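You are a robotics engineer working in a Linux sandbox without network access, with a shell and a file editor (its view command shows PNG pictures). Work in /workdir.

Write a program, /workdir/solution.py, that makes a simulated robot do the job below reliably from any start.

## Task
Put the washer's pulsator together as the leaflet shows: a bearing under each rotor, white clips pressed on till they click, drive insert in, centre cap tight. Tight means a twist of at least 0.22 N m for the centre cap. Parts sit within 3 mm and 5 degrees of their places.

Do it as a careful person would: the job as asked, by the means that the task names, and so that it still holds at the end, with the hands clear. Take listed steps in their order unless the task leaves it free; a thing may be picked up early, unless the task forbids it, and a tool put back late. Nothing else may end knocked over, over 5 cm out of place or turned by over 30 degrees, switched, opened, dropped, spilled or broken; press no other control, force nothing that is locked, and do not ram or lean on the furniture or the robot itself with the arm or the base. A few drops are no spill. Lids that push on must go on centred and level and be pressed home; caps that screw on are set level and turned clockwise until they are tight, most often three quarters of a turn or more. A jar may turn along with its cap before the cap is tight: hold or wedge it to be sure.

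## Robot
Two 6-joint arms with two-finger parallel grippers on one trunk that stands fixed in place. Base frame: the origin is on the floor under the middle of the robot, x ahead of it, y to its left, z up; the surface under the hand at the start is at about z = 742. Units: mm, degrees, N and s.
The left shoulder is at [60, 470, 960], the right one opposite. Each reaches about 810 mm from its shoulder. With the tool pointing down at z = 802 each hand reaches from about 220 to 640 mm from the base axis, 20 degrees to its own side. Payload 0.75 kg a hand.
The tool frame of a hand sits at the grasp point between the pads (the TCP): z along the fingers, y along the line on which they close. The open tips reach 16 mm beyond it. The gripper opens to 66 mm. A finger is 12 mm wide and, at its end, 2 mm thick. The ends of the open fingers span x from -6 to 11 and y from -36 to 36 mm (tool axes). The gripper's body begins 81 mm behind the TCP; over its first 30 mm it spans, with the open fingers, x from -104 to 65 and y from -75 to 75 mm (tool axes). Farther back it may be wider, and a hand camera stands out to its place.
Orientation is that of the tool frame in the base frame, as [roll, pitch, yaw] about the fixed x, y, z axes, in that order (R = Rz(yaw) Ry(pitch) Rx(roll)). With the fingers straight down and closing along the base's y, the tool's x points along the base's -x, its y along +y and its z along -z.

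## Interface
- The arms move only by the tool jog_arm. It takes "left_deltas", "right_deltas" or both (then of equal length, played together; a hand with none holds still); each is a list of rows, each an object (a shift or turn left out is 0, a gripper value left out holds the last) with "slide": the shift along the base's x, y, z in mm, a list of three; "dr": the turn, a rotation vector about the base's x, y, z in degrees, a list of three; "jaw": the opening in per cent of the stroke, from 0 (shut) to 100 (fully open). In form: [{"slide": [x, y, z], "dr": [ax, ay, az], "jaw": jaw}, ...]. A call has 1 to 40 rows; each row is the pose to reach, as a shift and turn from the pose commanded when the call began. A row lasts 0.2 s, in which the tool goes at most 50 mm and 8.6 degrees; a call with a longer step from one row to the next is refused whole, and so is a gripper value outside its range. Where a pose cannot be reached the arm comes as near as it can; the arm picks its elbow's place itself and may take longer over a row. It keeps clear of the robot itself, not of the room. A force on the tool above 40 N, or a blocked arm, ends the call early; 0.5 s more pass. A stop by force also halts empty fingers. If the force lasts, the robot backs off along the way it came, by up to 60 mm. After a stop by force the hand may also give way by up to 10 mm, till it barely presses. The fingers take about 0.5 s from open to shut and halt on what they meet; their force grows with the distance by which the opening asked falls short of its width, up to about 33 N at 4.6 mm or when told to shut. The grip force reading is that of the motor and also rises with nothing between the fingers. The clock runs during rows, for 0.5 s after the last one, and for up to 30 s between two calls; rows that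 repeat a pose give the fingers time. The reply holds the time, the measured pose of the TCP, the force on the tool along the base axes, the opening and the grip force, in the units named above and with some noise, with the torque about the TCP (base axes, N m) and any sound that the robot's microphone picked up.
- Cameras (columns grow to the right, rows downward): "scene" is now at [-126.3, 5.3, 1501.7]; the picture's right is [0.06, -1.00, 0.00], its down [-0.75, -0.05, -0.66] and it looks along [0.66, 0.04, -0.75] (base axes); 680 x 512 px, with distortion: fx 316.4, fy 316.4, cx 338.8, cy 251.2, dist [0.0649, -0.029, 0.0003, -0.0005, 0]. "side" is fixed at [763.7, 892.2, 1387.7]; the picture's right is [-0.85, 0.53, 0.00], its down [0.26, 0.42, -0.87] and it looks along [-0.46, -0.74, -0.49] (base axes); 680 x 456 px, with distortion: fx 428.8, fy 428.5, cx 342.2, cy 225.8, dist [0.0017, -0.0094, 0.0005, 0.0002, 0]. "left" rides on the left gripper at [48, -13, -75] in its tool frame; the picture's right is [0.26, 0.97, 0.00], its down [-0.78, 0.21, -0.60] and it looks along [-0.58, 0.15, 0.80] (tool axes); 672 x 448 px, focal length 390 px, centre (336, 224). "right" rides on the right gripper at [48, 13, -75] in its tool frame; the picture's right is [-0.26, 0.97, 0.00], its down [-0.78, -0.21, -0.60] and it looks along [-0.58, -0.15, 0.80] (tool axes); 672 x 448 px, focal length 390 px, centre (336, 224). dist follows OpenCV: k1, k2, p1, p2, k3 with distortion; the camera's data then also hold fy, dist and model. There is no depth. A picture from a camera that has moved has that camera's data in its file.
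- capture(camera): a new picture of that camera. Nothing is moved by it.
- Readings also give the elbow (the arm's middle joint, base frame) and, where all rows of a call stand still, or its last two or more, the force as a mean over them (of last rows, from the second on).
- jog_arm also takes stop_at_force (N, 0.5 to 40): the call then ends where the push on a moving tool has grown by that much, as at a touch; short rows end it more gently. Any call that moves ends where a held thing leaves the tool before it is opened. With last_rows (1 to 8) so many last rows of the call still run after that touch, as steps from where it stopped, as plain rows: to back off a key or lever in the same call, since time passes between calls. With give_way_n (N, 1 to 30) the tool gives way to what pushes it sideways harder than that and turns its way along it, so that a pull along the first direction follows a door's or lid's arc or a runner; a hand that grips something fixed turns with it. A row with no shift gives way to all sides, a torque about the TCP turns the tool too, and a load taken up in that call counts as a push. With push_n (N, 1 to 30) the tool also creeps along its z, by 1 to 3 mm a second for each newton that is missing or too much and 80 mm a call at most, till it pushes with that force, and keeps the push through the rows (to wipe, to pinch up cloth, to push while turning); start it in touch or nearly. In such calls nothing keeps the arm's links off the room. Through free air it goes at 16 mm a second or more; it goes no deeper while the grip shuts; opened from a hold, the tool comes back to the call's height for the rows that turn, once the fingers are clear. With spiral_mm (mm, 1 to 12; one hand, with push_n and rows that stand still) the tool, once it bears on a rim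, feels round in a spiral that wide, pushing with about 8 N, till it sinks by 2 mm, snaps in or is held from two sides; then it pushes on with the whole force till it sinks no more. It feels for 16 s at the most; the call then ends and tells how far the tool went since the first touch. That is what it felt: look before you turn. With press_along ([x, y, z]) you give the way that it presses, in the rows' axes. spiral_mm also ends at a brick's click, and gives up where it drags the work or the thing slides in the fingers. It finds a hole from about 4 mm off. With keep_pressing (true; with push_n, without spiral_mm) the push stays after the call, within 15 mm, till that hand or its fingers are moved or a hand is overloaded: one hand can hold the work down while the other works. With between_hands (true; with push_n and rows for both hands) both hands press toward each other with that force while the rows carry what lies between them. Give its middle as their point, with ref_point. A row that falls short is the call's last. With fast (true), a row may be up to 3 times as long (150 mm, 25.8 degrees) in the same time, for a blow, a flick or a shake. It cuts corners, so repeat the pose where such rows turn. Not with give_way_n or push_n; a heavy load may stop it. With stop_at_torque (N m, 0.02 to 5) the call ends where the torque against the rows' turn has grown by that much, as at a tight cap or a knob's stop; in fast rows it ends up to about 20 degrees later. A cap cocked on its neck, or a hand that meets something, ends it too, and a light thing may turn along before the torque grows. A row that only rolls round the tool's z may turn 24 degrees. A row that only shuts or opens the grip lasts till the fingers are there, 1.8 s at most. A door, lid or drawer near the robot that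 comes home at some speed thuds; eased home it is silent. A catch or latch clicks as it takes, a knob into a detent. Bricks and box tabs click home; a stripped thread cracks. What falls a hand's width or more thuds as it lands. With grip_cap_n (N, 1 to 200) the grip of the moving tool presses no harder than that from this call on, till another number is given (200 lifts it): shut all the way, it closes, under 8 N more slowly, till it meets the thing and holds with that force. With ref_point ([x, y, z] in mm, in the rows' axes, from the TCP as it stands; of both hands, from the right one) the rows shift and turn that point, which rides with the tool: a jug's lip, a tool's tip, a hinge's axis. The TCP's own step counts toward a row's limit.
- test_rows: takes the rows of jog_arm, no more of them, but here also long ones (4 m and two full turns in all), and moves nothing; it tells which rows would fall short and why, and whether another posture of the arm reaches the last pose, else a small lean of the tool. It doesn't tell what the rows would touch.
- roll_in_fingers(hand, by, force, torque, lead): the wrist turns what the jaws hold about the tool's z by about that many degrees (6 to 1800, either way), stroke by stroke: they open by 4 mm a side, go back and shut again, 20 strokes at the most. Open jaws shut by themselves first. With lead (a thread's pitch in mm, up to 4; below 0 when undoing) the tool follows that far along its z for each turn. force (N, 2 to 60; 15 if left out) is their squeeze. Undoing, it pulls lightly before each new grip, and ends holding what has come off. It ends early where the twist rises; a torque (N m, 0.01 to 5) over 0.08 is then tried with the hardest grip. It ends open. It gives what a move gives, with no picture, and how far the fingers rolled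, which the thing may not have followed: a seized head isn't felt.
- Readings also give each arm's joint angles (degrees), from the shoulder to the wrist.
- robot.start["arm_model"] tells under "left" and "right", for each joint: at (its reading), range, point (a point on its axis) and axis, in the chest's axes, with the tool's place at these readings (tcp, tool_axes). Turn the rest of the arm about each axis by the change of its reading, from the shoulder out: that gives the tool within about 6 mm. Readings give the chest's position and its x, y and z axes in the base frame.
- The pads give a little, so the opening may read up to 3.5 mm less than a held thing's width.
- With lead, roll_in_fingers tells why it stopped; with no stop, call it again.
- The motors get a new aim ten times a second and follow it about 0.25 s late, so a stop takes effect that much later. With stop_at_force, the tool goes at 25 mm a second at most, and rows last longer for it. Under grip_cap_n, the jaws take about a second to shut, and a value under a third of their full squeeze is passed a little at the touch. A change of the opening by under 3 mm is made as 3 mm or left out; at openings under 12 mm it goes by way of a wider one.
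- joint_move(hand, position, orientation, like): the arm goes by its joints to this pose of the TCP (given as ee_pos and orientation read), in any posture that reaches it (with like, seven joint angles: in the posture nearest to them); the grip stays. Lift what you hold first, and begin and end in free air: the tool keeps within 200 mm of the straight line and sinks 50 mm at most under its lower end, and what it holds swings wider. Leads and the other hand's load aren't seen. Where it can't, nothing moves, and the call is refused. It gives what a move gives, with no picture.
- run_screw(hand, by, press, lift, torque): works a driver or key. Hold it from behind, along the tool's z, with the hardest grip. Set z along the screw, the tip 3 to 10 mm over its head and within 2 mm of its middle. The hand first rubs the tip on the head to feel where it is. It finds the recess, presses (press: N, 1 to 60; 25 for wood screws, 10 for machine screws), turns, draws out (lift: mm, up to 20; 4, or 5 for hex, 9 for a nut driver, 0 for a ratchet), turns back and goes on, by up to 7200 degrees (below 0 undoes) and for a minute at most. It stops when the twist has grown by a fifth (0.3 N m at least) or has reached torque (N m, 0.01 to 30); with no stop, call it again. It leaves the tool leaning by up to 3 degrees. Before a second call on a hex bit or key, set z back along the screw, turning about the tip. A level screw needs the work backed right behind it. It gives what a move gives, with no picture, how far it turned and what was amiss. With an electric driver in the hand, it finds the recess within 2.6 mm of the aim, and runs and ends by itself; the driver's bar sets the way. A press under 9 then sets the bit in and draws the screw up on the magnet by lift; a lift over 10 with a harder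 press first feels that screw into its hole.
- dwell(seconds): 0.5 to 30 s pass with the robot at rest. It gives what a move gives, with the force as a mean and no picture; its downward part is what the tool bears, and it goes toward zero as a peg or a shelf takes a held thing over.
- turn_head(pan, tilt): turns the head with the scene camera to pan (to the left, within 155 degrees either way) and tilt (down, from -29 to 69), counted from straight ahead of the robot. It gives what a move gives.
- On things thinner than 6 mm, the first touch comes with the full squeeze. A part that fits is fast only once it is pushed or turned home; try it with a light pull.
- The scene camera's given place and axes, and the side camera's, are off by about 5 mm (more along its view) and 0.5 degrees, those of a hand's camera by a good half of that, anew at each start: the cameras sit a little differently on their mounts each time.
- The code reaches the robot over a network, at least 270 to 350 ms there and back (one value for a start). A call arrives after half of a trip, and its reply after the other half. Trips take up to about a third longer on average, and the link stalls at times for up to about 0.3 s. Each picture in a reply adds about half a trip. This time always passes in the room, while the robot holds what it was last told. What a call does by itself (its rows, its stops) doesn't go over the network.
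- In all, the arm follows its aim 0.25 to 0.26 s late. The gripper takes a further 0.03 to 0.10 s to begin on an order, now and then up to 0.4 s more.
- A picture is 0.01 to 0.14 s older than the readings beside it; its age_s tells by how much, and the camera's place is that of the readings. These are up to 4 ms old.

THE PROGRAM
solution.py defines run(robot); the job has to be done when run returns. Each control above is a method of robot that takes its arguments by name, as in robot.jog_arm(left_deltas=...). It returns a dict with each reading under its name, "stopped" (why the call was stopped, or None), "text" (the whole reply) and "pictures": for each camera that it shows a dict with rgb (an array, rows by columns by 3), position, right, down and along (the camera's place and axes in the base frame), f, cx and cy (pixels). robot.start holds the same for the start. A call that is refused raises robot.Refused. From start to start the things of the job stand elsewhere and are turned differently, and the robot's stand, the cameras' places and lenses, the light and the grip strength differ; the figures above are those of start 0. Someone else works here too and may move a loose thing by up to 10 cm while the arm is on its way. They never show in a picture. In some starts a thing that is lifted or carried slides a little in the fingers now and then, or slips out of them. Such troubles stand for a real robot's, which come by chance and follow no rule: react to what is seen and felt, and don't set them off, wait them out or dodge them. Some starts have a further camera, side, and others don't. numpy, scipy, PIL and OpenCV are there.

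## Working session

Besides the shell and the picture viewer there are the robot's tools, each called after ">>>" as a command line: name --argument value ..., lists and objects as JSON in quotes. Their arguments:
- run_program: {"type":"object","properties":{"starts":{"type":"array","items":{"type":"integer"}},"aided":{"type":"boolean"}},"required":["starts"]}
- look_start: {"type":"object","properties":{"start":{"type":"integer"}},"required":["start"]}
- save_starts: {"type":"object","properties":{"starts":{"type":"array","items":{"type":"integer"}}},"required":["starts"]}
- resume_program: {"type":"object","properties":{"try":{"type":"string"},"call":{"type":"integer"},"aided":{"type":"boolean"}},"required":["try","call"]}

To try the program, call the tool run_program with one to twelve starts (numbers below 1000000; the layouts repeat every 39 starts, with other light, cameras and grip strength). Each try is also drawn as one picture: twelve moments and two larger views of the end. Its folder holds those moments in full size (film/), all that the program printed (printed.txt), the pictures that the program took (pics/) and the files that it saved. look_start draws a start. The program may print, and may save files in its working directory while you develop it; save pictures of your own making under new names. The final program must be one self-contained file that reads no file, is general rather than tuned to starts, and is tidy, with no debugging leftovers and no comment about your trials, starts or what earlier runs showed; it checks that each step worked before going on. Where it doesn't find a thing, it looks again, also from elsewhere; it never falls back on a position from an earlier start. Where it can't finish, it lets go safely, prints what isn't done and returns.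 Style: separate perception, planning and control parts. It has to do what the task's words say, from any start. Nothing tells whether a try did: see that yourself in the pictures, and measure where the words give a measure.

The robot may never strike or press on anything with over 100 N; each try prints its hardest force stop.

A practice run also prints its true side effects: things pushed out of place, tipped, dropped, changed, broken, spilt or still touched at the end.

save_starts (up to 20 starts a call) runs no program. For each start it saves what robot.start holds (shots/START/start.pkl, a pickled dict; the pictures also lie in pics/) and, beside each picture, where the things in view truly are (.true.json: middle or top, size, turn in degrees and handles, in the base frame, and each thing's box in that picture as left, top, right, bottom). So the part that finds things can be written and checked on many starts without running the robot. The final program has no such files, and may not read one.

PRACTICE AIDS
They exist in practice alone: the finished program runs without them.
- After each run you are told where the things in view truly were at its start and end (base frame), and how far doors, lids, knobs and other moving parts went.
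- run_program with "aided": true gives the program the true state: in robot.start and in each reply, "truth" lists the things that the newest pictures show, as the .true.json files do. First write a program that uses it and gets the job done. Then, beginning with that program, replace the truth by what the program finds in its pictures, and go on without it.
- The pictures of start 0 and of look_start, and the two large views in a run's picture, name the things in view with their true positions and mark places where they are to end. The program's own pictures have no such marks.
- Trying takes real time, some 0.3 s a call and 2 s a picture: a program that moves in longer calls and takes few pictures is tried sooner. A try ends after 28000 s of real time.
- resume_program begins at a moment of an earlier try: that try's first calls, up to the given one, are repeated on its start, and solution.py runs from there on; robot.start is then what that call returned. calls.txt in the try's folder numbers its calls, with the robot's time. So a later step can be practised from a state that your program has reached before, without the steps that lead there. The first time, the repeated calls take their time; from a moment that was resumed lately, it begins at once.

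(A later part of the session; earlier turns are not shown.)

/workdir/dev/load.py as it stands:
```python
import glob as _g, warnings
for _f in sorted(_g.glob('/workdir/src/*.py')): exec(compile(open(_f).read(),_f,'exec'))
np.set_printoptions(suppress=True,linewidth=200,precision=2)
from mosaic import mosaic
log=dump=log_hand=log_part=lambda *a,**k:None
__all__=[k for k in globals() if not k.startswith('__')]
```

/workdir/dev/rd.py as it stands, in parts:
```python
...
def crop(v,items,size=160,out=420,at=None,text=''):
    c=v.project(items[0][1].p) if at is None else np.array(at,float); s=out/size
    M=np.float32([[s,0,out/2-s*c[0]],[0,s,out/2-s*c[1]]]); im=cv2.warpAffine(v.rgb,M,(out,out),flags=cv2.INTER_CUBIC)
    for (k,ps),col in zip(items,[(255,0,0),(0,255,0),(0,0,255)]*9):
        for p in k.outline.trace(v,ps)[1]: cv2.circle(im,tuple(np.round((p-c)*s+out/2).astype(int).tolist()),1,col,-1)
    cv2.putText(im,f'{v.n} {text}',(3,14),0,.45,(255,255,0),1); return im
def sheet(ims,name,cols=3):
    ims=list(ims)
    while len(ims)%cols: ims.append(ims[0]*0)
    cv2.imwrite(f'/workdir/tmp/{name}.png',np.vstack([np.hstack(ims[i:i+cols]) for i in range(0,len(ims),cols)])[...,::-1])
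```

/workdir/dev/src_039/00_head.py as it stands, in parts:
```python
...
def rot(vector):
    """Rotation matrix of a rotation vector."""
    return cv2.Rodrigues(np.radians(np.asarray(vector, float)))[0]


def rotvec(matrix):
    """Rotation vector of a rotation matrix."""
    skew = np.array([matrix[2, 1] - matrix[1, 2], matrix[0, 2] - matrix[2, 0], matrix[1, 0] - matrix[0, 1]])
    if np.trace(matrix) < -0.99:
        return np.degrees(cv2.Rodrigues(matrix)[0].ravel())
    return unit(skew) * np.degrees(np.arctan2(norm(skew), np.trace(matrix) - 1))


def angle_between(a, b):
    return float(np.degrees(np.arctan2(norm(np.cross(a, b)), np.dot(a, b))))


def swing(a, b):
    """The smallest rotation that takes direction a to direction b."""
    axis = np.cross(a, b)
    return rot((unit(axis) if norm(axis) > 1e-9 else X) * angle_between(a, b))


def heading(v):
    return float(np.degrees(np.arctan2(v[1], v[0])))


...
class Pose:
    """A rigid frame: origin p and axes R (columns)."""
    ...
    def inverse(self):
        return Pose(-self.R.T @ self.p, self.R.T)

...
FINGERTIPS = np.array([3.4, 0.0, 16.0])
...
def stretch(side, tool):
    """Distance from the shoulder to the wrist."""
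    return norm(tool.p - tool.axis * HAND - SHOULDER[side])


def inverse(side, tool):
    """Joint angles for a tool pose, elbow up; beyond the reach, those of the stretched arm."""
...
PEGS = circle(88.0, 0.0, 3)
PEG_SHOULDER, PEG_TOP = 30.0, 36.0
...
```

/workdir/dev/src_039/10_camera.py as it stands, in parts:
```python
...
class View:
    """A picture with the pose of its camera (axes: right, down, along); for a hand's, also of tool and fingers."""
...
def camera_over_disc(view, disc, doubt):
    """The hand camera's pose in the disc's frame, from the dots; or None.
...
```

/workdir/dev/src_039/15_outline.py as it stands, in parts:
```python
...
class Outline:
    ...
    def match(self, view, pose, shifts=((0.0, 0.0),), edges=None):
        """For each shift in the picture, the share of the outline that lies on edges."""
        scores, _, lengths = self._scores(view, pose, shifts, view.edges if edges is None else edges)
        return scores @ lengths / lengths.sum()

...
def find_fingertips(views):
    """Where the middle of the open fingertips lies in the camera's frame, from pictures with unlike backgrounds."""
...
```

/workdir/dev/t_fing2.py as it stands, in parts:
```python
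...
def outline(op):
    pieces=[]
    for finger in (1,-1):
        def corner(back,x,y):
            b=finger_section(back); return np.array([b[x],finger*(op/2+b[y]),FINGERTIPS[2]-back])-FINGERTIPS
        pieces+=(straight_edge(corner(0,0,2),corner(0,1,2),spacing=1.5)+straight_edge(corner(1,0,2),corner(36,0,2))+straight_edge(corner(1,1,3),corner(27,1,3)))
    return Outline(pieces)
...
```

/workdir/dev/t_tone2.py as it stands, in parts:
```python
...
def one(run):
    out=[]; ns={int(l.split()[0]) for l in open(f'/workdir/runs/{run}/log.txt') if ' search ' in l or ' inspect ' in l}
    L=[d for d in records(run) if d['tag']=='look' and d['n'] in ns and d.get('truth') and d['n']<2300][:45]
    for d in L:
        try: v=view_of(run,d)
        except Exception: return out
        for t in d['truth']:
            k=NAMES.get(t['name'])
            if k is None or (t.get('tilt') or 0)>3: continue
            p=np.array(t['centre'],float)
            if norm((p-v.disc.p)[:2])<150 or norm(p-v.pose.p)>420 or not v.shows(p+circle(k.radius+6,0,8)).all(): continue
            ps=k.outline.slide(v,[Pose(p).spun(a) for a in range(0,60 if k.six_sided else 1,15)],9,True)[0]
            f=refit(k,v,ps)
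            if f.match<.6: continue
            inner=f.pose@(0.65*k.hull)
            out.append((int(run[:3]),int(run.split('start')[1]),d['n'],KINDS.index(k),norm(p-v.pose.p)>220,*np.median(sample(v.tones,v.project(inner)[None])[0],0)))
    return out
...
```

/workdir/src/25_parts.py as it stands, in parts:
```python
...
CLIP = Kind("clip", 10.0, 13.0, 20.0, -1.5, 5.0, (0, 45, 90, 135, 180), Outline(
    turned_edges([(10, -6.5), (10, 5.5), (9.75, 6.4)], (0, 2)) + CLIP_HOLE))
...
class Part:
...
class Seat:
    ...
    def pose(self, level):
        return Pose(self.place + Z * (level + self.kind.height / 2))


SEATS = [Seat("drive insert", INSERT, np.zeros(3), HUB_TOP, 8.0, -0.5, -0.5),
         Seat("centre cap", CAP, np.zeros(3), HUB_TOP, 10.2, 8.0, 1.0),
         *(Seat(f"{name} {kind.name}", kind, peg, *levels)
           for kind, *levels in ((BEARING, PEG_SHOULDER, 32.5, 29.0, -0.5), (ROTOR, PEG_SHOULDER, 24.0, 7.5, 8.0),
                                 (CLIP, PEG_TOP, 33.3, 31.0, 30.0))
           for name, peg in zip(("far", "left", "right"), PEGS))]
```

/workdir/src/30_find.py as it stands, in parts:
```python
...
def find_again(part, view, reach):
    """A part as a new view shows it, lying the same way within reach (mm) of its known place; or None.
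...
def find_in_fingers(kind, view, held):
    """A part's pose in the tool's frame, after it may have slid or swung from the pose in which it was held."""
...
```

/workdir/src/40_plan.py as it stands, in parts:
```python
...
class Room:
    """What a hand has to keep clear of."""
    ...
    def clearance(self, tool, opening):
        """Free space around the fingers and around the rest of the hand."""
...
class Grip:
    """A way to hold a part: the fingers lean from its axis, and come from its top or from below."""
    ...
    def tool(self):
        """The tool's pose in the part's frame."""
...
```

```bash
cd /workdir && export OMP_NUM_THREADS=1 && cat dev/common.py; cat dev/t_hand.py; sed -n '/def look/,/^    def [a-z]/p' src/60_arm.py; cat > dev/t_403.py <<'E'
import json
from rd import *
import load
R='/workdir/runs/043_start403/pics/'
u,_,vt=np.linalg.svd(np.column_stack([[-0.26,0.97,0],[-0.78,-0.21,-0.6],[-0.58,-0.15,0.8]]))
mount=Pose([48,13,-75],u@vt)
def V(n,gap=19.0,m=None):
    pic=json.load(open(f'{R}{n}_right.json')); pic['rgb']=cv2.imread(f'{R}{n}_right.png')[...,::-1].copy()
    v=View(pic); v=View(pic,v.pose,v.pose@(m or mount).inverse(),gap); v.n=n; return v
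tips=find_fingertips([V(n,66.) for n in (824,826,861,863,877,885,887)])
print(tips, mount.inverse()@FINGERTIPS)
mount=Pose(FINGERTIPS-mount.R@tips,mount.R)
def lh(kind,v,e,kept,moved,took):
    print(v.n,'kept',(kept.p-e.p)@v.tool.R,round(kind.outline.match(v,kept)[0],2),'MOVED' if took else 'free',(moved.p-e.p)@v.tool.R,rotvec(moved.R@e.R.T)@v.tool.R,round(kind.outline.match(v,moved)[0],2))
    ims.append(crop(v,[(kind,kept),(kind,moved)],170,340))
load.log_hand=lh
ims=[]
if __name__=='__main__':
  for a,b,c in ((802,805,807),(841,844,846),(895,898,900),(933,936,939),(975,978,981),(1015,1018,1021),(1051,1054,1056),(1089,1092,1094)):
    v=V(a,34.); g=Grip('right',CLIP,-35)
    p=Part(CLIP,Pose(v.tool@FINGERTIPS+Z*1.5)); p=find_again(p,v,5)
    held=v.tool.inverse()@p.pose; print('lean',angle_between(v.tool.axis,-Z),held.p,p.match)
    held=Pose(held.p*(1,0,1),held.R)
    for n in (b,c): held=find_in_fingers(CLIP,V(n),held)
  sheet(ims,'a',4)
E
cd dev && python3 t_403.py
```

```text
import pickle, time
np.set_printoptions(suppress=True,linewidth=200,precision=2)
LOG=open('log.txt','w'); DUMP=open('D.pkl','wb'); G={'n':0,'truth':None,'t':0}
def log(*a): print(f"{G['n']:4d}",*[round(x,2) if isinstance(x,float) else x for x in a],file=LOG,flush=True)
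def dump(**k): pickle.dump(dict(n=G['n'],**{a:(b.p,b.R) if isinstance(b,Pose) else b for a,b in k.items()}),DUMP); DUMP.flush()
def _wrap():
    call,look=Link.call,Arm.look
    def c(self,name,**k):
        G['n']+=1
        if G['n']==G.get('cap',1550): raise DeadEnd('DEV CAP')
        r=call(self,name,**k)
        if name=='capture': G['truth']=r.get('truth')
        else:
            G['t']=r.get('t',G['t'])
            extra=[l for l in r['text'].split('\n') if l and not l.startswith(('left_','right_','chest','head','t:','stops so far')) and 'joints allow' not in l]
            if extra: log('  !!',extra)
        return r
    def l(self):
        v=look(self); v.n=G['n']
        dump(tag='look',side=self.side,q=self.q,pic={k:x for k,x in v.picture.items() if k!='rgb'},cam=v.pose,tool=v.tool,gap=v.opening,truth=G['truth'],disc=self.calibration.disc); return v
    Link.call,Arm.look=c,l
_wrap()
NAMES={'rotor bearing':BEARING,'small rotor':ROTOR,'rotor clip':CLIP,'drive insert':INSERT,'centre cap':CAP}
def true_near(kind,p):
    l=[t for t in G['truth'] or [] if NAMES.get(t['name']) is kind]
    if not l: return None
    t=min(l,key=lambda t:norm(t['centre']-p)); return t['centre'],t['yaw'],t.get('tilt',0),t['foot_top_z']
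def rel(ps,ref): d=ref.inverse()@ps; return d.p,rotvec(d.R)
def true_disc():
    for t in G['truth'] or []:
        if t['name']=='pulsator disc': G['disc']=Pose(t['centre'][:2]+[t['foot_top_z'][0]+23.6],rot(Z*(t['yaw']+90)))
    return G.get('disc')
def true_on(seat):
    d=true_disc()
    if d is None: return None
    t=true_near(seat.kind,d@seat.place)
    return t and (d.inverse()@np.array(t[0])-seat.pose(0).p,t[2])
def log_part(tag,part,disc):
    if part is None: return log(tag,None)
    t=true_near(part.kind,part.pose.p); dump(tag='fit',kind=part.kind.name,pose=part.pose,what=tag)
    log(tag,part.kind.name,(disc.inverse()@part.pose.p).round(),'tilt',round(angle_between(part.pose.axis,Z)),part.match,t and true_disc() and ('err',(true_disc()@disc.inverse()@part.pose.p-t[0]).round(),t[2]))
def log_hand(kind,v,e,kept,moved,took):
    t=true_near(kind,e.p)
    log('hand',(kept.p-e.p)@v.tool.R,kind.outline.match(v,kept)[0],'MOVED' if took else 'free',(moved.p-e.p)@v.tool.R,rotvec(moved.R@e.R.T)@v.tool.R,kind.outline.match(v,moved)[0],'gap',v.opening,t and ((t[0]-e.p).round(1),t[2]))
    dump(tag='fit',kind=kind.name,pose=moved if took else kept,what='hand',expected=e)
def finish(w,todo):
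    if w.disc is not None:
        w.look_at(w.disc.p,260,slant=35)
        for s in SEATS: log('END',s.name,true_on(s))
    log('RESULT',[s.name for s in todo],G['t'])
def resumed(robot,done=0):
    r=robot.dwell(seconds=0.5); G['n']+=3
    r['pictures']={s:robot.capture(camera=s)['pictures'][s] for s in SIDES}; robot.start=r
    w=Workplace(robot); w.find_disc()
    for s in SEATS[:done]: w.fitted[s]=Part(s.kind,w.disc@s.pose(s.home))
    return w,Fitter(w)
from fits import *
for run,lo,hi in (('035_start131',182,212),('035_start135',202,246),('035_start135',316,316)):
    held=None
    for d,v in fits(run,['hand'],lo,hi):
        if held is None: held=v.tool.inverse()@P(d['expected']).spun(30)
        new=find_in_fingers(INSERT,v,held); print(d['n'],(new.p-held.p).round(1),rotvec(held.R.T@new.R).round(),INSERT.outline.match(v,v.tool@new),round(angle_between((v.tool@new).axis,Z))); held=new
    def look(self):
        """A picture from the hand's camera, with the camera's calibrated pose."""
        view = self.link.view(self.side)
        self.q = self._joints_at(view.pose @ self.errors.given_mount.inverse())
        return View(view.picture, self.pose @ self.errors.mount, self.pose, self.opening)

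    def _send(self, aims, opening=None, **options):
        """Plays commanded poses."""
        steps, last = [], self.aim
        for aim in aims:
            shift, turn = last.gap_to(aim)
            count = int(max(shift / self.ROW_SHIFT, turn / self.ROW_TURN)) + 1
            steps += [last.toward(aim, (i + 1) / count) for i in range(count)]
            last = aim
        jaw = {} if opening is None else {"jaw": float(np.clip(100 * opening / STROKE, 0, 100))}
        for first in range(0, len(steps), self.ROWS):
            batch = steps[first:first + self.ROWS]
            rows = [{"slide": (step.p - self.aim.p).tolist(), "dr": rotvec(step.R @ self.aim.R.T).tolist(), **jaw}
                    for step in batch]
            stopped = self.link.call("jog_arm", **{f"{self.side}_deltas": rows}, **options)["stopped"]
            self.aim, self.q = batch[-1], self._joints_at(self.link.read_pose(self.side))
            if stopped:
                self._start_afresh()
                raise Trouble(f"the {self.side} arm stopped: {stopped}")

    def _aim_for(self, q, push=np.zeros(3)):
        """The command that brings the joints to q against their friction and, there, exerts a push (N)."""
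        sag, friction = joint_friction(self.side, q)
        tool, jac = forward(self.side, q + self.errors.offsets(q), with_jacobian=True)
        wind = np.degrees(jac.T @ np.r_[push, np.cross(tool.R @ FINGERTIPS, push)] / self.STIFFNESS)
        return forward(self.side, q - sag + self.way * friction + wind)

    def follow(self, poses, opening=None, trim=True, rest=2, push=np.zeros(3), **options):
[  0.53 -13.55 103.14] [ -1.28 -17.17 100.71]
lean 36.34724948621651 [ 5.02 -0.83 15.21] 0.9131868968521483
805 kept [ 0.11 -0.33  0.03] 0.96 free [ 0.24 -0.28 -0.13] [-0.29  0.82 -0.2 ] 0.97
807 kept [-0.04  0.07 -0.04] 0.79 free [-0.07  0.14 -0.47] [-0.08 -3.73 -0.03] 0.84
lean 36.501393052219534 [ 5.69 -1.3  14.87] 0.9126424088487896
844 kept [-0.15 -0.2  -0.04] 0.92 free [-0.42 -0.52  2.09] [-0.01  7.98 -0.01] 0.95
846 kept [-0.17  0.25 -0.14] 0.83 free [-0.58  0.08  0.63] [-0.27 -2.59 -0.22] 0.85
lean 35.77222759285933 [ 5.16  0.3  15.57] 0.9004463657128022
898 kept [-0.11 -0.33 -0.12] 0.93 free [-0.   -0.45  0.84] [-0.05  5.92 -0.05] 0.98
900 kept [0.06 0.03 0.05] 0.72 MOVED [ 0.93  0.51 -2.37] [-0.18 -0.37 -0.13] 0.85
lean 34.952398243339196 [ 2.99 -0.48 13.64] 0.93740239447432
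936 kept [ 0.13 -0.05  0.11] 0.9 free [ 0.08 -0.26  1.27] [0.41 5.6  0.24] 0.95
939 kept [0.02 0.02 0.04] 0.75 MOVED [ 1.91  0.84 -3.  ] [0.12 7.93 0.08] 0.91
lean 34.66897971357155 [ 3.58 -0.87 15.47] 0.9530667975477753
978 kept [0.1  0.04 0.15] 0.92 free [-0.15 -0.23  2.07] [0.05 7.44 0.03] 0.95
981 kept [0.03 0.11 0.03] 0.75 MOVED [ 1.99  0.9  -2.85] [-0.06  9.21 -0.04] 0.86
lean 34.86132863865848 [ 3.65  0.05 15.12] 0.9457517003412783
1018 kept [ 0.06 -0.01  0.05] 0.9 free [ 0.23 -0.23  1.33] [0.2  8.24 0.13] 0.96
1021 kept [0.07 0.02 0.06] 0.75 MOVED [ 2.05  0.87 -3.34] [0.08 7.88 0.05] 0.87
lean 36.24040937324294 [ 4.69 -1.52 14.66] 0.9098921078880414
1054 kept [-0.03 -0.31 -0.03] 0.95 free [-0.05 -0.51  1.19] [-0.04  5.92 -0.04] 0.97
1056 kept [-0.05  0.19 -0.04] 0.78 free [ 0.56  0.52 -1.57] [ 0.01  0.22 -0.03] 0.84
lean 36.27142750779095 [ 4.27 -0.85 14.2 ] 0.9225037866968417
1092 kept [-0.11 -0.26 -0.06] 0.92 free [-0.29 -0.54  1.6 ] [-0.04  6.78 -0.04] 0.97
1094 kept [-0.    0.12  0.02] 0.74 MOVED [ 1.63  0.71 -2.38] [-0.07  9.2  -0.04] 0.86
```

View /workdir/tmp/a.png

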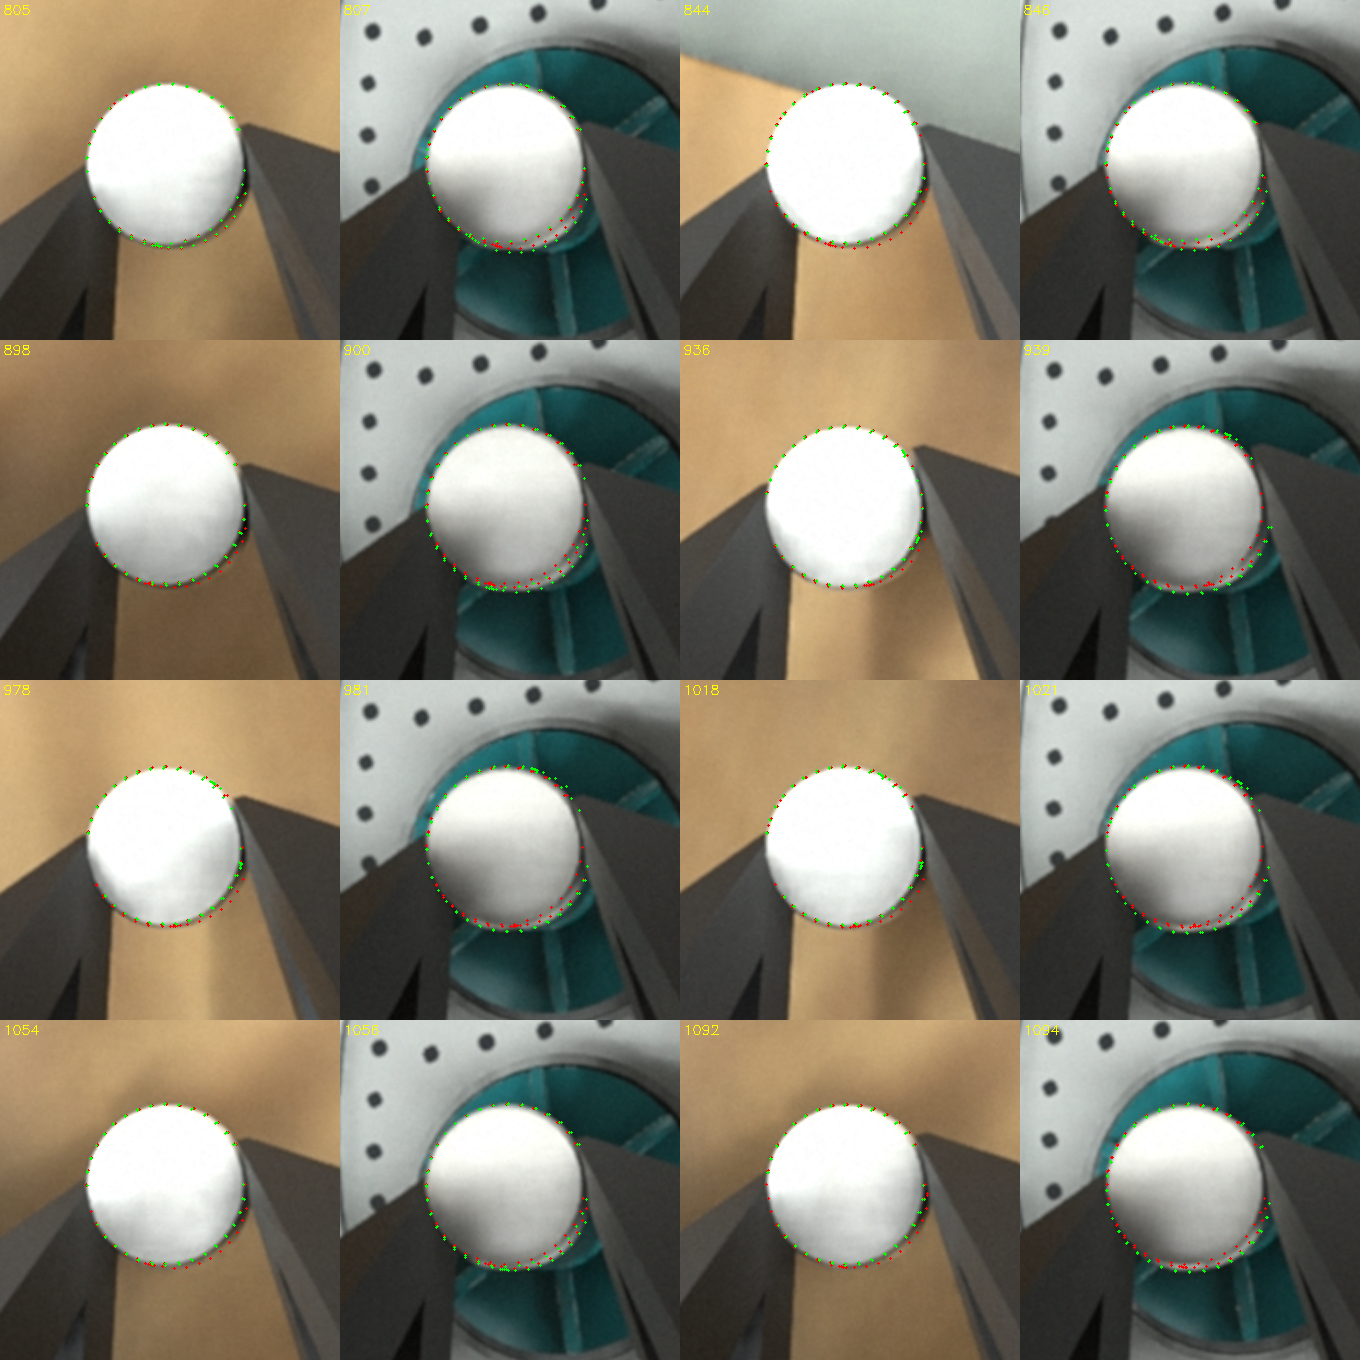

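```bash
cd /workdir/dev && export OMP_NUM_THREADS=1 && cat > t_403b.py <<'E'
from t_403 import *
load.log_hand=lambda *a:None
disc=Pose([477,58,792.0+0],rot(Z*heading(np.array([562-477,81-58,0.]))))
print(PEGS, PEG_TOP, FINGERTIPS)
for a,b,c in ((802,805,807),(841,844,846),(895,898,900),(933,936,939),(975,978,981),(1015,1018,1021),(1051,1054,1056),(1089,1092,1094),(1130,1133,1137)):
    v=V(a,34.)
    p=Part(CLIP,Pose(v.tool@FINGERTIPS+Z*1.5)); p=find_again(p,v,5)
    held=v.tool.inverse()@p.pose
    held=Pose(held.p*(1,0,1),held.R); h0=held
    for n in (b,c): held=find_in_fingers(CLIP,V(n),held)
    v=V(c); cam=camera_over_disc(v,disc,40); d=v.pose@cam.inverse()
    seat=SEATS[9]
    fitted=[Part(s.kind,d@s.pose(s.home)) for s in SEATS[:9]]
    room=Room(d,fitted)
    out=[]
    for h in (h0,held):
        now=d.inverse()@v.tool@h0
        axes=swing(now.axis,Z)@now.R
        seated=d@Pose(seat.pose(seat.resting).p,axes)@h.inverse()
        out+=[round(stretch('right',seated)),np.round(room.clearance(seated,19),1)]
    print(c,d.p,rotvec(d.R),'hover',round(stretch('right',v.tool)),round(angle_between(v.tool.axis,-Z)),out)
E
python3 t_403b.py; sed -n 105,185p ../src/00_head.py
```

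```text
[  0.53 -13.55 103.14] [ -1.28 -17.17 100.71]
[[ 88.     0.     0.  ]
 [-44.    76.21   0.  ]
 [-44.   -76.21   0.  ]] 36.0 [ 3.4  0.  16. ]
807 [481.06  53.37 784.49] [-3.01 -1.12 16.18] hover 569 35 [567, array([ 2.5, 50. ]), 567, array([ 2.5, 50. ])]
846 [481.41  53.17 784.34] [-3.01 -1.17 16.17] hover 569 35 [566, array([ 1.7, 50. ]), 566, array([ 2., 50.])]
900 [481.39  53.29 784.18] [-3.01 -1.2  16.17] hover 568 35 [568, array([ 2.5, 50. ]), 567, array([ 0.8, 50. ])]
939 [481.36  53.37 784.4 ] [-2.95 -1.2  16.16] hover 570 35 [570, array([ 2.8, 50. ]), 595, array([ 0., 50.])]
981 [481.54  52.89 784.51] [-2.98 -1.1  16.17] hover 570 34 [570, array([ 3.9, 50. ]), 599, array([ 1.3, 50. ])]
1021 [481.53  53.26 784.42] [-2.98 -1.2  16.16] hover 570 35 [569, array([ 3.5, 50. ]), 595, array([ 0.9, 50. ])]
1056 [481.56  53.49 784.37] [-3.   -1.19 16.16] hover 571 34 [567, array([ 2.7, 50. ]), 568, array([ 2.6, 50. ])]
1094 [481.34  53.4  784.49] [-3.01 -1.14 16.18] hover 570 34 [568, array([ 2.2, 50. ]), 598, array([ 0.5, 50. ])]
1137 [481.51  53.19 784.36] [-3.   -1.17 16.17] hover 569 34 [569, array([ 2.7, 50. ]), 593, array([ 0.5, 50. ])]
SIDES = ("left", "right")
SHOULDER = {"left": np.array([60.0, 470.0, 960.0]), "right": np.array([60.0, -470.0, 960.0])}
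UPPER_ARM, UPPER_ARM_CRANK, FOREARM, HAND = 305.7, 11.31, 299.9, 199.8
STROKE = 66.0
FINGERTIPS = np.array([3.4, 0.0, 16.0])


def finger_section(back):
    """Bounds of a finger that far behind its tip: least and greatest x, inner and outer y beyond the opening."""
    return -1.5 - 0.357 * back, 8.3 + 0.204 * back, 0.098 * back, 2.1 + 0.433 * back


def outside_finger(points, finger, opening):
    """How far points of the tool's frame lie outside each of the five faces of a finger (1 or -1)."""
    back = FINGERTIPS[2] - points[..., 2]
    x, y = points[..., 0], finger * points[..., 1] - opening / 2
    low, high, inner, outer = finger_section(back)
    return np.stack([-back, low - x, x - high, inner - y, y - outer], -1)


def forward(side, q, with_jacobian=False):
    """Tool pose at joint angles q; the Jacobian is per radian."""
    waist = rot(Z * q[0])
    elbow = SHOULDER[side] + waist @ rot(Y * (q[1] + UPPER_ARM_CRANK))[:, 2] * UPPER_ARM
    forearm = waist @ rot(Y * (q[1] + q[2]))
    wrist = elbow + forearm[:, 2] * FOREARM
    hand = forearm @ rot(Z * q[3]) @ rot(Y * q[4])
    tool = Pose(wrist + hand[:, 2] * HAND, hand @ rot(Z * q[5]))
    if not with_jacobian:
        return tool
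    axes = np.array([Z, waist[:, 1], waist[:, 1], forearm[:, 2], hand[:, 1], hand[:, 2]])
    pivots = np.array([SHOULDER[side], SHOULDER[side], elbow, wrist, wrist, wrist])
    return tool, np.vstack([np.cross(axes, tool.p - pivots).T, axes.T])


def stretch(side, tool):
    """Distance from the shoulder to the wrist."""
    return norm(tool.p - tool.axis * HAND - SHOULDER[side])


def inverse(side, tool):
    """Joint angles for a tool pose, elbow up; beyond the reach, those of the stretched arm."""
    wrist = tool.p - tool.axis * HAND - SHOULDER[side]
    span = max(10.0, min(norm(wrist), UPPER_ARM + FOREARM - 1e-3))
    slope = angle_between(Z, wrist)
    upper = np.degrees(np.arccos((UPPER_ARM ** 2 + span ** 2 - FOREARM ** 2) / (2 * UPPER_ARM * span)))
    lower = np.degrees(np.arccos((FOREARM ** 2 + span ** 2 - UPPER_ARM ** 2) / (2 * FOREARM * span)))
    m = (rot(Z * heading(wrist)) @ rot(Y * (slope + lower))).T @ tool.R
    return np.array([heading(wrist), slope - upper - UPPER_ARM_CRANK, upper + lower + UPPER_ARM_CRANK,
                     heading(m[:, 2]), angle_between(Z, m[:, 2]), heading([-m[2, 0], m[2, 1]])])


def hand_axes(facing, lean):
    """Tool axes with the fingers closing level: the camera faces that way, and the fingers lean out that way."""
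    return rot(Z * facing) @ rot(Y * (180 - lean))


# The disc's frame: origin in the middle of its dotted face, x through a peg.
DISC_RADIUS = 140.0
BOARD_TOP, BENCH_TOP = -28.0, -40.0
BOARD_HALF = np.array([160.0, 420.0])
BOARD_PINS = np.array([(x, 215.0, BOARD_TOP) for x in (-100.0, -10.0, 80.0)])
PEGS = circle(88.0, 0.0, 3)
PEG_SHOULDER, PEG_TOP = 30.0, 36.0
HUB_RADIUS, HUB_TOP = 21.0, 12.7
RIBS = np.array([rot(Z * angle) @ (x, y, np.interp(x, (38, 115, 135), (6, 23, 14)))
                 for angle in (60, 180, 300) for x in range(38, 136, 4) for y in (-4, 4)])


def ground_level(points, margin=0.0):
    """Height of bench, board, disc or hub under points of the disc's frame."""
    radius = np.hypot(points[..., 0], points[..., 1]) - margin
    level = np.where((np.abs(points[..., :2]) < BOARD_HALF + margin).all(-1), BOARD_TOP, BENCH_TOP)
    return np.where(radius < DISC_RADIUS, HUB_TOP * (radius < HUB_RADIUS), level)
```

```bash
cd /workdir && cat dev/fits.py; ls runs/*/log.txt | wc -l; grep -h " hand " runs/03[5-9]_*/log.txt runs/04*/log.txt | wc -l; grep " hand .*MOVED" runs/03[6-9]_*/log.txt runs/04*/log.txt | sed 's/runs\///; s/\/log.txt//; s/array//; s/  */ /g' | cut -c1-190 | head -90
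```

```text
from rd import *
def fits(run,what=None,lo=0,hi=1e9):
    last=None
    for d in records(run):
        if d['tag']=='look': last=d
        elif d['tag']=='fit' and (what is None or d['what'] in what) and lo<=d['n']<=hi: yield d,view_of(run,last)
if __name__=='__main__':
    ims=[]
    for a in sys.argv[1:]:
        run,what,lo,hi=a.split(':')
        for d,v in fits(run.replace('_','_start'),what.split(',') if what else None,int(lo),int(hi)):
            k=BYNAME[d['kind']]; ps=P(d['pose']); ims.append(crop(v,[(k,ps)],(k.radius*2+30)*390/(v.pose.inverse()@ps.p)[2],240,text=f"{run} {d['what']} {k.outline.match(v,ps)[0]:.2f}"))
    sheet(ims[:20],'a',min(5,len(ims)))
126
1717
036_start120: 882 hand [0.57 0.07 0.42] 0.33 MOVED [ 0.11 -0.05 1.38] [ 0.14 4.12 -0.01] 0.78 gap 20.3 (([-12.5, 0.5, 0.2]), 4)
036_start120:1054 hand [ 0.12 -0.03 0.22] 0.69 MOVED [-1.16 -0.44 2.34] [ 0.02 -0.77 0.02] 0.83 gap 18.7 (([-11.5, 0.8, 0.4]), 90)
036_start120:1093 hand [-0.47 -0.16 -0.59] 0.71 MOVED [-0.91 -0.28 0.25] [ 0.17 -2.48 0.26] 0.82 gap 19.0 (([-11.7, -0.1, 2.4]), 90)
036_start125: 939 hand [-0.08 -0.07 -0.05] 0.69 MOVED [ 0.38 0.67 -2.48] [ 0.07 -8.51 0.03] 0.88 gap 19.2 (([-4.4, -3.5, 1.2]), 0)
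036_start125: 984 hand [-0.27 0.09 -0.13] 0.79 MOVED [ 0.25 0.82 -2.3 ] [-0. -8.5 -0. ] 0.87 gap 18.8 (([-3.5, -2.3, 1.3]), 0)
036_start131: 852 hand [ 0.68 -0.2 0.17] 0.79 MOVED [ 0.03 -0.32 1.74] [-0.26 1.37 0.04] 0.88 gap 18.9 (([-1.5, -1.1, 2.1]), 0)
036_start132: 151 hand [0.23 0.49 0.14] 0.67 MOVED [-1.5 0.03 2.39] [-0.11 -2.52 -0.05] 0.8 gap 18.8 (([5.2, 2.9, 1.4]), 46)
036_start132: 374 hand [ 0.39 0.11 -0.16] 0.8 MOVED [-0.32 0.16 -0.49] [ 0.73 -7.61 0.16] 0.95 gap 51.8 (([4. , 3. , 2.1]), 0)
036_start135: 199 hand [ 0.54 -0.5 0.63] 0.23 MOVED [0.58 0.18 0.57] [ 17.46 -5.67 -14.34] 0.8 gap 18.0 (([-0.5, -5.2, 0.7]), 6)
036_start135: 203 hand [0.21 0.11 0.24] 0.56 MOVED [0.72 0.03 0.72] [ 0.43 4.08 -0.15] 0.71 gap 18.0 (([-5.3, -4.1, 1.6]), 86)
036_start137: 416 hand [0.6 0.19 0.54] 0.74 MOVED [-0.36 -0.26 2.63] [0.04 3.34 0.02] 0.91 gap 24.0 (([ 0.7, 3.4, -1.4]), 2)
036_start137:1219 hand [ 0.15 -0.03 -0. ] 0.66 MOVED [ 1.06 0.65 -1.83] [ 0.3 -2.35 0.07] 0.77 gap 18.8 (([-0.3, 2. , 3.1]), 0)
036_start138: 370 hand [-0.24 0.1 -0.15] 0.65 MOVED [ 1.45 -0.16 -3.13] [-0.2 4.82 -0.11] 0.81 gap 24.5 (([1.1, 2.1, 1.4]), 0)
036_start138: 851 hand [0.1 0.04 0. ] 0.6 MOVED [-0.04 0.02 0.17] [-0.11 2.25 -0.06] 0.68 gap 19.1 (([3.3, 1.9, 2.2]), 0)
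036_start139: 215 hand [-0.01 -0.14 -0. ] 0.72 MOVED [ 0.34 -0.17 0.29] [-0.3 2.11 0.57] 0.82 gap 20.1 (([-2.2, 4.9, -1.1]), 2)
036_start139: 740 hand [-0.32 -0.31 -0.04] 0.32 MOVED [-1.37 0.08 6.14] [ 0.03 0.18 -0.17] 0.82 gap 20.1 (([-2.7, 5.3, -7.5]), 0)
036_start139: 937 hand [ 0.2 -0.13 -0.11] 0.83 MOVED [-0.5 -0.42 1.12] [-0. -1.92 0.01] 0.91 gap 18.6 (([ 0.5, 7.2, -0.6]), 180)
036_start139: 967 hand [-0.15 -0.06 -0.16] 0.65 MOVED [-0.48 -0.16 0.41] [ 0.24 -2.18 0.37] 0.76 gap 19.0 (([-1. , 6.9, 0.9]), 90)
036_start140: 180 hand [-0.05 -0.15 0.29] 0.72 MOVED [-0.28 -0.27 0.73] [ 0.22 -3.19 0.16] 0.81 gap 51.7 (([-3.3, -3.6, 1.3]), 3)
036_start140: 763 hand [ 0.01 -0.04 -0. ] 0.78 MOVED [ 0.71 0.3 -1.28] [ 0.26 -2.74 0.06] 0.87 gap 19.0 (([-4.6, -2.6, 1.8]), 0)
036_start141: 157 hand [0.88 0.14 0.2 ] 0.57 MOVED [ 0.29 -0.02 2.5 ] [-0.05 2.27 -0.02] 0.74 gap 17.8 (([ 4.7, 4.2, -0.7]), 2)
036_start141: 378 hand [0.04 0.04 0.03] 0.59 MOVED [ 0.2 -0.02 0.65] [ 0.25 2.07 -0.15] 0.7 gap 17.8 (([3.9, 4.9, 0.3]), 2)
036_start141: 920 hand [-0.36 -0.1 -0.18] 0.82 MOVED [-1.06 0.12 0.89] [ 0.01 -2.46 0.01] 0.93 gap 24.1 (([ 2.7, 4.3, -1.1]), 3)
036_start141:1096 hand [-0.12 0.25 -0.07] 0.37 MOVED [-0.6 0.01 -0.32] [ 0.41 -4.96 0.28] 0.76 gap 20.7 (([2.2, 5.8, 0.2]), 6)
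036_start142: 804 hand [-0.28 -0.3 -0.15] 0.22 MOVED [-2.23 0.17 4.77] [-0.27 -0.04 -0.23] 0.82 gap 20.1 (([ 1. , -4.3, -4.2]), 0)
036_start142: 961 hand [0.52 0.18 0.22] 0.68 MOVED [-0.05 0.39 1.78] [-0.02 -0.87 0. ] 0.78 gap 19.0 (([ 0.9, -1.2, -1.3]), 0)
036_start143: 955 hand [-0.54 -0.31 -0.02] 0.53 MOVED [ 0.37 0.04 -1.77] [ 0.66 -4. 0.01] 0.67 gap 18.6 (([1.1, 3.4, 1.3]), 1)
038_start240:1775 hand [-0.34 -0.29 -0.43] 0.68 MOVED [-0.54 -0.36 -0.18] [ 0.53 -2.38 0.7 ] 0.82 gap 18.6 (([0.5, 3.6, 2. ]), 90)
038_start240:1860 hand [-0.13 0.29 -0.29] 0.65 MOVED [-0.31 0.31 -0.12] [ 0.18 -1.81 0.56] 0.77 gap 19.1 (([-5.3, 6.8, 1.9]), 91)
038_start241:1596 hand [-0.1 0.29 0.01] 0.64 MOVED [-0.89 0.16 1.28] [-0.95 3.68 -0.1 ] 0.88 gap 20.5 (([ 3.8, -8.1, -0.4]), 4)
038_start241:1697 hand [ 0.58 -0.29 0.12] 0.66 MOVED [ 2.4 1.23 -4.78] [ -0.01 -16.99 -0. ] 0.8 gap 18.6 (([-4.6, -7. , 2.7]), 0)
038_start241:1999 hand [0.2 0.04 0.06] 0.79 MOVED [ 0.77 0.87 -2.62] [ 0.07 -6.46 0.02] 0.88 gap 18.9 (([-2.6, -7.9, 2.5]), 0)
038_start243:2280 hand [-0.25 -0.22 -0.17] 0.72 MOVED [ 0.07 -0.22 2.23] [ 0.25 16.71 0.16] 0.83 gap 18.8 (([ 2.6, -9.3, 3.2]), 0)
038_start243:2284 hand [0.18 0.13 0.09] 0.8 MOVED [-0.58 0.11 -1.6 ] [ -0.13 -18.36 -0.1 ] 0.9 gap 18.8 (([-1.5, -5.3, 6.2]), 15)
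038_start244:2017 hand [-0.05 0.03 0.06] 0.75 MOVED [-0.46 0.18 1.6 ] [-0.16 1.05 -0.03] 0.89 gap 20.7 (([ 1.3, -0.3, -2.2]), 2)
038_start245:1791 hand [-0.13 0.11 -0.01] 0.27 MOVED [-1.28 0.17 6.85] [-0.18 -0.74 -0.07] 0.87 gap 20.4 (([-0.4, -1.5, -5.5]), 0)
038_start245:2118 hand [ 0.22 -0.06 0.24] 0.85 MOVED [-0.35 0.14 1.9 ] [-0.07 2.57 -0.07] 0.93 gap 18.7 (([-2.4, -0.2, 0.6]), 0)
038_start246:2013 hand [-0.02 0.11 -0. ] 0.75 MOVED [-0.06 0.13 -0.42] [ 0.1 -2.98 0.1 ] 0.87 gap 18.7 (([0.1, 3.9, 1.7]), 0)
038_start246:2250 hand [-0.31 -0.06 -0.44] 0.64 MOVED [-0.59 -0.11 0.13] [ 0.12 -2.47 0.2 ] 0.72 gap 18.7 (([2.7, 2. , 0.1]), 90)
038_start247:1889 hand [0.57 0.17 0.72] 0.78 MOVED [ 0.4 -0.05 1.78] [0.32 3.03 0.39] 0.93 gap 18.5 (([-5.1, -0.3, 0.3]), 180)
038_start247:1919 hand [-0.23 0.27 -0.35] 0.7 MOVED [-0.48 0.23 0.2 ] [-0.64 -2.64 -1. ] 0.88 gap 18.9 (([-6.3, -1.6, 1.9]), 90)
038_start247:1921 hand [0.09 0.06 0.17] 0.8 MOVED [ 0.14 -0. 0.13] [-0.24 2.7 -0.43] 0.9 gap 18.9 (([-3.6, -0.7, 3.6]), 3)
038_start247:2127 hand [0.05 0.12 0.03] 0.71 MOVED [-0.82 -0.06 1.57] [0.01 3.1 0.01] 0.81 gap 18.9 (([-4.7, -2.3, 2.3]), 0)
038_start248:1800 hand [2.66 0.02 0.53] 0.69 MOVED [ 4.7 1.55 -5.13] [ -0.17 -21.71 -0.08] 0.78 gap 19.0 (([-0.1, 0.1, 2.1]), 1)
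038_start250:1879 hand [ 0.07 0.06 -0.02] 0.74 MOVED [ 1.7 -0.62 -3.24] [-0.21 5.39 -0.11] 0.88 gap 18.9 (([-6. , -2.1, 3.4]), 1)
038_start254:2258 hand [ 0.77 -0.11 0.24] 0.75 MOVED [ 1.95 1.09 -3.36] [ -0.09 -14.49 -0.05] 0.87 gap 18.7 (([0.5, 1.5, 1.7]), 0)
039_start120: 329 hand [-0.3 0.25 -0.32] 0.66 MOVED [-0.64 -0.11 -0.13] [ 1.18 -1.03 1.15] 0.76 gap 20.5 (([-11.4, 1.3, 1.9]), 90)
039_start120: 358 hand [ 0.12 -0.11 0.16] 0.61 MOVED [-0.25 0.16 -0.79] [-0.51 -3.8 -1.27] 0.71 gap 20.3 (([-12.3, 1.8, 2.3]), 4)
039_start120:1340 hand [0.69 0.05 0.54] 0.54 MOVED [-0.16 -0.06 0.52] [-0.29 3.05 0.03] 0.86 gap 20.3 (([-12.8, 1.2, 0.6]), 3)
039_start120:1413 hand [ 0.03 0.03 -0.03] 0.73 MOVED [-2.82 -0.79 4.37] [-0.01 -2.47 0.01] 0.92 gap 18.5 (([-12.7, 2.5, -0.2]), 179)
039_start120:1474 hand [-0.11 0.19 -0.1 ] 0.75 MOVED [-0.84 0. 1.18] [0.03 0.3 0.05] 0.84 gap 18.7 (([-12.8, 0.2, 1.7]), 1)
039_start243: 421 hand [ 0.95 -0.15 0.8 ] 0.26 MOVED [ 1.9 -0.14 2.99] [-0.19 2.7 -0.16] 0.91 gap 24.1 (([ 2.6, -10.1, 0.5]), 0)
039_start243: 690 hand [0.73 0.09 0.53] 0.72 MOVED [ 1.84 -0.12 -0.99] [-0.18 4.47 -0.09] 0.85 gap 24.6 (([ 4.2, -7.2, 3. ]), 23)
039_start243:1180 hand [-0.35 0.16 0.27] 0.78 MOVED [-2.4 -0.27 3.76] [ 0.08 -1.34 -0.06] 0.88 gap 18.9 (([-0.2, -4.2, 2.3]), 180)
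039_start243:1222 hand [0.04 0.01 0.1 ] 0.67 MOVED [-0.18 -0.08 0.37] [ 0.11 -1.79 0.16] 0.75 gap 19.1 (([ 1.6, -6.7, 3.5]), 91)
039_start244: 196 hand [-0.16 0.04 -0.25] 0.66 MOVED [0.82 0.01 0.74] [ 0.26 5.66 -0.2 ] 0.82 gap 20.4 (([ 2. , 1.8, -1.6]), 174)
039_start244:1104 hand [ 0.09 -0.03 0.15] 0.86 MOVED [0.19 0.33 2.34] [-0.51 9.81 -0.32] 0.95 gap 19.1 (([ 0.5, -1.4, 0.3]), 0)
039_start244:1137 hand [-0.08 -0.09 -0.03] 0.76 MOVED [-0.76 0.13 1.71] [-0.23 -2.28 -0.15] 0.88 gap 18.6 (([ 2. , 1.4, -2.9]), 0)
039_start244:1324 hand [-0.03 0.02 -0.05] 0.75 MOVED [ 0.74 0.89 -2.97] [ 0.11 -6.37 0.05] 0.89 gap 18.9 (([ 2.4, 0.2, -0.5]), 1)
039_start247:1123 hand [ 0.19 -0.01 0.18] 0.76 MOVED [-0.53 -0.39 2.93] [0.35 4.03 0.22] 0.88 gap 19.2 None
039_start247:1152 hand [ 0.24 -0.13 0.09] 0.62 MOVED [ 0.27 -0.61 -1.87] [ 0.02 -10.92 0.01] 0.79 gap 18.9 None
039_start247:1261 hand [0.24 0.03 0. ] 0.6 MOVED [0.1 0.05 0.27] [-0.22 2.75 0.12] 0.72 gap 18.9 None
039_start250: 150 hand [-0.25 -0.34 2.87] 0.49 MOVED [ 0.73 -0.08 1.29] [ 0.47 -0.12 -0.58] 0.76 gap 17.8 (([-6.6, -0.8, 1. ]), 90)
039_start250: 450 hand [-0. -0.04 -0.04] 0.76 MOVED [ 0.98 -0.13 -2.38] [-0.21 1.12 -0.12] 0.86 gap 24.5 (([-3.9, -1.8, 2.1]), 0)
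039_start250:1523 hand [-0.02 0.26 -0. ] 0.65 MOVED [-0.18 0.27 0.21] [ 0.28 -2.17 0.31] 0.78 gap 18.5 (([-5.4, -2.5, 0.9]), 90)
039_start250:1592 hand [0.12 0.25 0.02] 0.61 MOVED [ 1.92 1.75 -5.6 ] [ 0.01 -19.71 0. ] 0.77 gap 18.5 (([-5.7, -1.7, 1. ]), 0)
039_start250:1635 hand [-0.17 -0.24 -0.05] 0.53 MOVED [-1.06 -0.94 3.15] [0.18 7.21 0.08] 0.79 gap 18.5 (([-4.3, -0.5, -4.4]), 9)
039_start251: 969 hand [ 1.15 -0.01 0.94] 0.4 MOVED [1.83 0.01 1.54] [-0.16 4.44 -0.12] 0.83 gap 24.0 (([-3.1, 0.9, 1. ]), 1)
039_start251:1952 hand [-0.34 -0.15 -0.4 ] 0.7 MOVED [-0.8 -0.27 0.46] [ 0.39 -2.19 0.46] 0.84 gap 18.6 (([-1.4, 3.8, 1.2]), 90)
039_start251:2053 hand [ 1.19 -0.35 0.11] 0.64 MOVED [ 1.93 0.11 -1.25] [ 0.59 -3.43 0.03] 0.72 gap 18.7 (([-0.3, 2.9, 2.9]), 0)
039_start252:2225 hand [-0.43 0.02 -0.54] 0.68 MOVED [-1.42 0.26 0.99] [ 0.28 -1.41 0.42] 0.81 gap 18.6 (([ 1.9, -5.1, 2.8]), 90)
039_start254: 873 hand [ 0.41 -0.11 0.4 ] 0.72 MOVED [0.06 0.03 0.32] [ 0.21 1.66 -0.09] 0.82 gap 20.8 (([0.5, 2. , 0.9]), 1)
039_start254:1177 hand [ 0.16 -0.02 0.12] 0.75 MOVED [-1.33 -0.47 2.79] [-0.11 2.46 -0.05] 0.9 gap 18.7 (([0.2, 1.8, 1. ]), 0)
039_start255: 147 hand [-0.09 0.08 -0.1 ] 0.67 MOVED [-0.51 0.27 0.59] [ 0.05 -0.32 -1.78] 0.79 gap 20.7 (([ 2.2, 3. , -1.4]), 90)
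039_start255: 238 hand [-0.26 0.07 -0.06] 0.76 MOVED [-1.27 0.16 -0.26] [-0.5 -9.81 -0.1 ] 0.86 gap 53.4 (([1.5, 1.5, 0.7]), 19)
039_start255: 969 hand [-0.22 0.1 -0.23] 0.71 MOVED [-0.95 0.26 1.01] [ 0. -1.74 0.08] 0.85 gap 18.9 (([0.2, 1.2, 0.2]), 90)
039_start255:1063 hand [ 0.01 -0.05 0.01] 0.67 MOVED [-0.36 0.01 0.88] [-0.1 2.5 -0.07] 0.76 gap 19.2 (([1.3, 1.3, 1. ]), 0)
039_start256:1060 hand [-0.09 -0.08 -0.04] 0.75 MOVED [ 0.42 -0.15 0.63] [-0.46 10.04 -0.28] 0.86 gap 18.9 (([-2.9, 4.7, 1.6]), 0)
039_start256:1160 hand [0.04 0.33 0.04] 0.6 MOVED [ 1.82 -1.5 -4.58] [ 0.05 -16.14 0.03] 0.76 gap 18.6 (([-2.5, 4.7, 0.4]), 0)
039_start256:1228 hand [-0.23 0.21 -0.07] 0.77 MOVED [-1.11 0.75 1.56] [ 0.07 -1.47 0.01] 0.87 gap 18.6 (([-2.9, 7. , -4. ]), 6)
039_start256:1362 hand [ 0.47 -0.14 -0.33] 0.74 MOVED [-0.24 -0.54 1.02] [-0.02 -1.82 0.02] 0.85 gap 18.6 (([-0.2, 6.7, 0. ]), 180)
039_start257:1149 hand [ 0.4 -0.21 0.34] 0.84 MOVED [ 0.23 -0.62 3.19] [ 0.3 11.98 0.19] 0.95 gap 18.7 (([-4.1, -4.4, 1.3]), 0)
039_start257:1181 hand [0.24 0.08 0.28] 0.81 MOVED [ 0.12 -0.09 1.11] [0.22 2.75 0.24] 0.9 gap 18.7 (([-3.3, -3.3, -0.8]), 180)
039_start257:1295 hand [ 0.14 -0.04 0.02] 0.68 MOVED [ 1.93 1.42 -5.14] [ -0.05 -16.87 -0.01] 0.86 gap 19.0 (([-3. , -2.5, 2.4]), 1)
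039_start257:1338 hand [-0.01 -0.19 0.04] 0.74 MOVED [-0.77 -0.74 2.31] [0.21 4.94 0.14] 0.95 gap 19.0 (([-3.7, -2.1, -2.6]), 2)
039_start259: 920 hand [ 0.61 0.06 -1.88] 0.07 MOVED [-1.82 -0.89 0.85] [-0.1 0.02 0.28] 0.56 gap 53.1 (([ 1.3, -0.5, 0.4]), 142)
039_start259:1013 hand [1.05 0.13 0.36] 0.78 MOVED [ 1.39 -0.47 -1.03] [-0.11 -4.89 -0.04] 0.89 gap 18.9 (([ 1. , -0.9, 0.1]), 0)
039_start259:1105 hand [-0.32 0.38 -0.06] 0.67 MOVED [ 0.56 -0.15 -1.82] [-0.99 -3.79 -0.16] 0.76 gap 19.1 (([-0.1, -2.4, 1.4]), 0)
040_start120: 920 hand [ 1.5 -0.03 1.82] 0.65 MOVED [-0.09 -0.4 4.47] [-0.02 -0.82 -0.02] 0.88 gap 18.5 (([-10.9, -0.3, -2. ]), 89)
040_start120: 947 hand [0.18 0.94 0.27] 0.52 MOVED [-2.12 0.21 3.62] [-0.03 -1.58 -0.05] 0.72 gap 18.5 (([-11.9, 0.9, -3. ]), 0)
```

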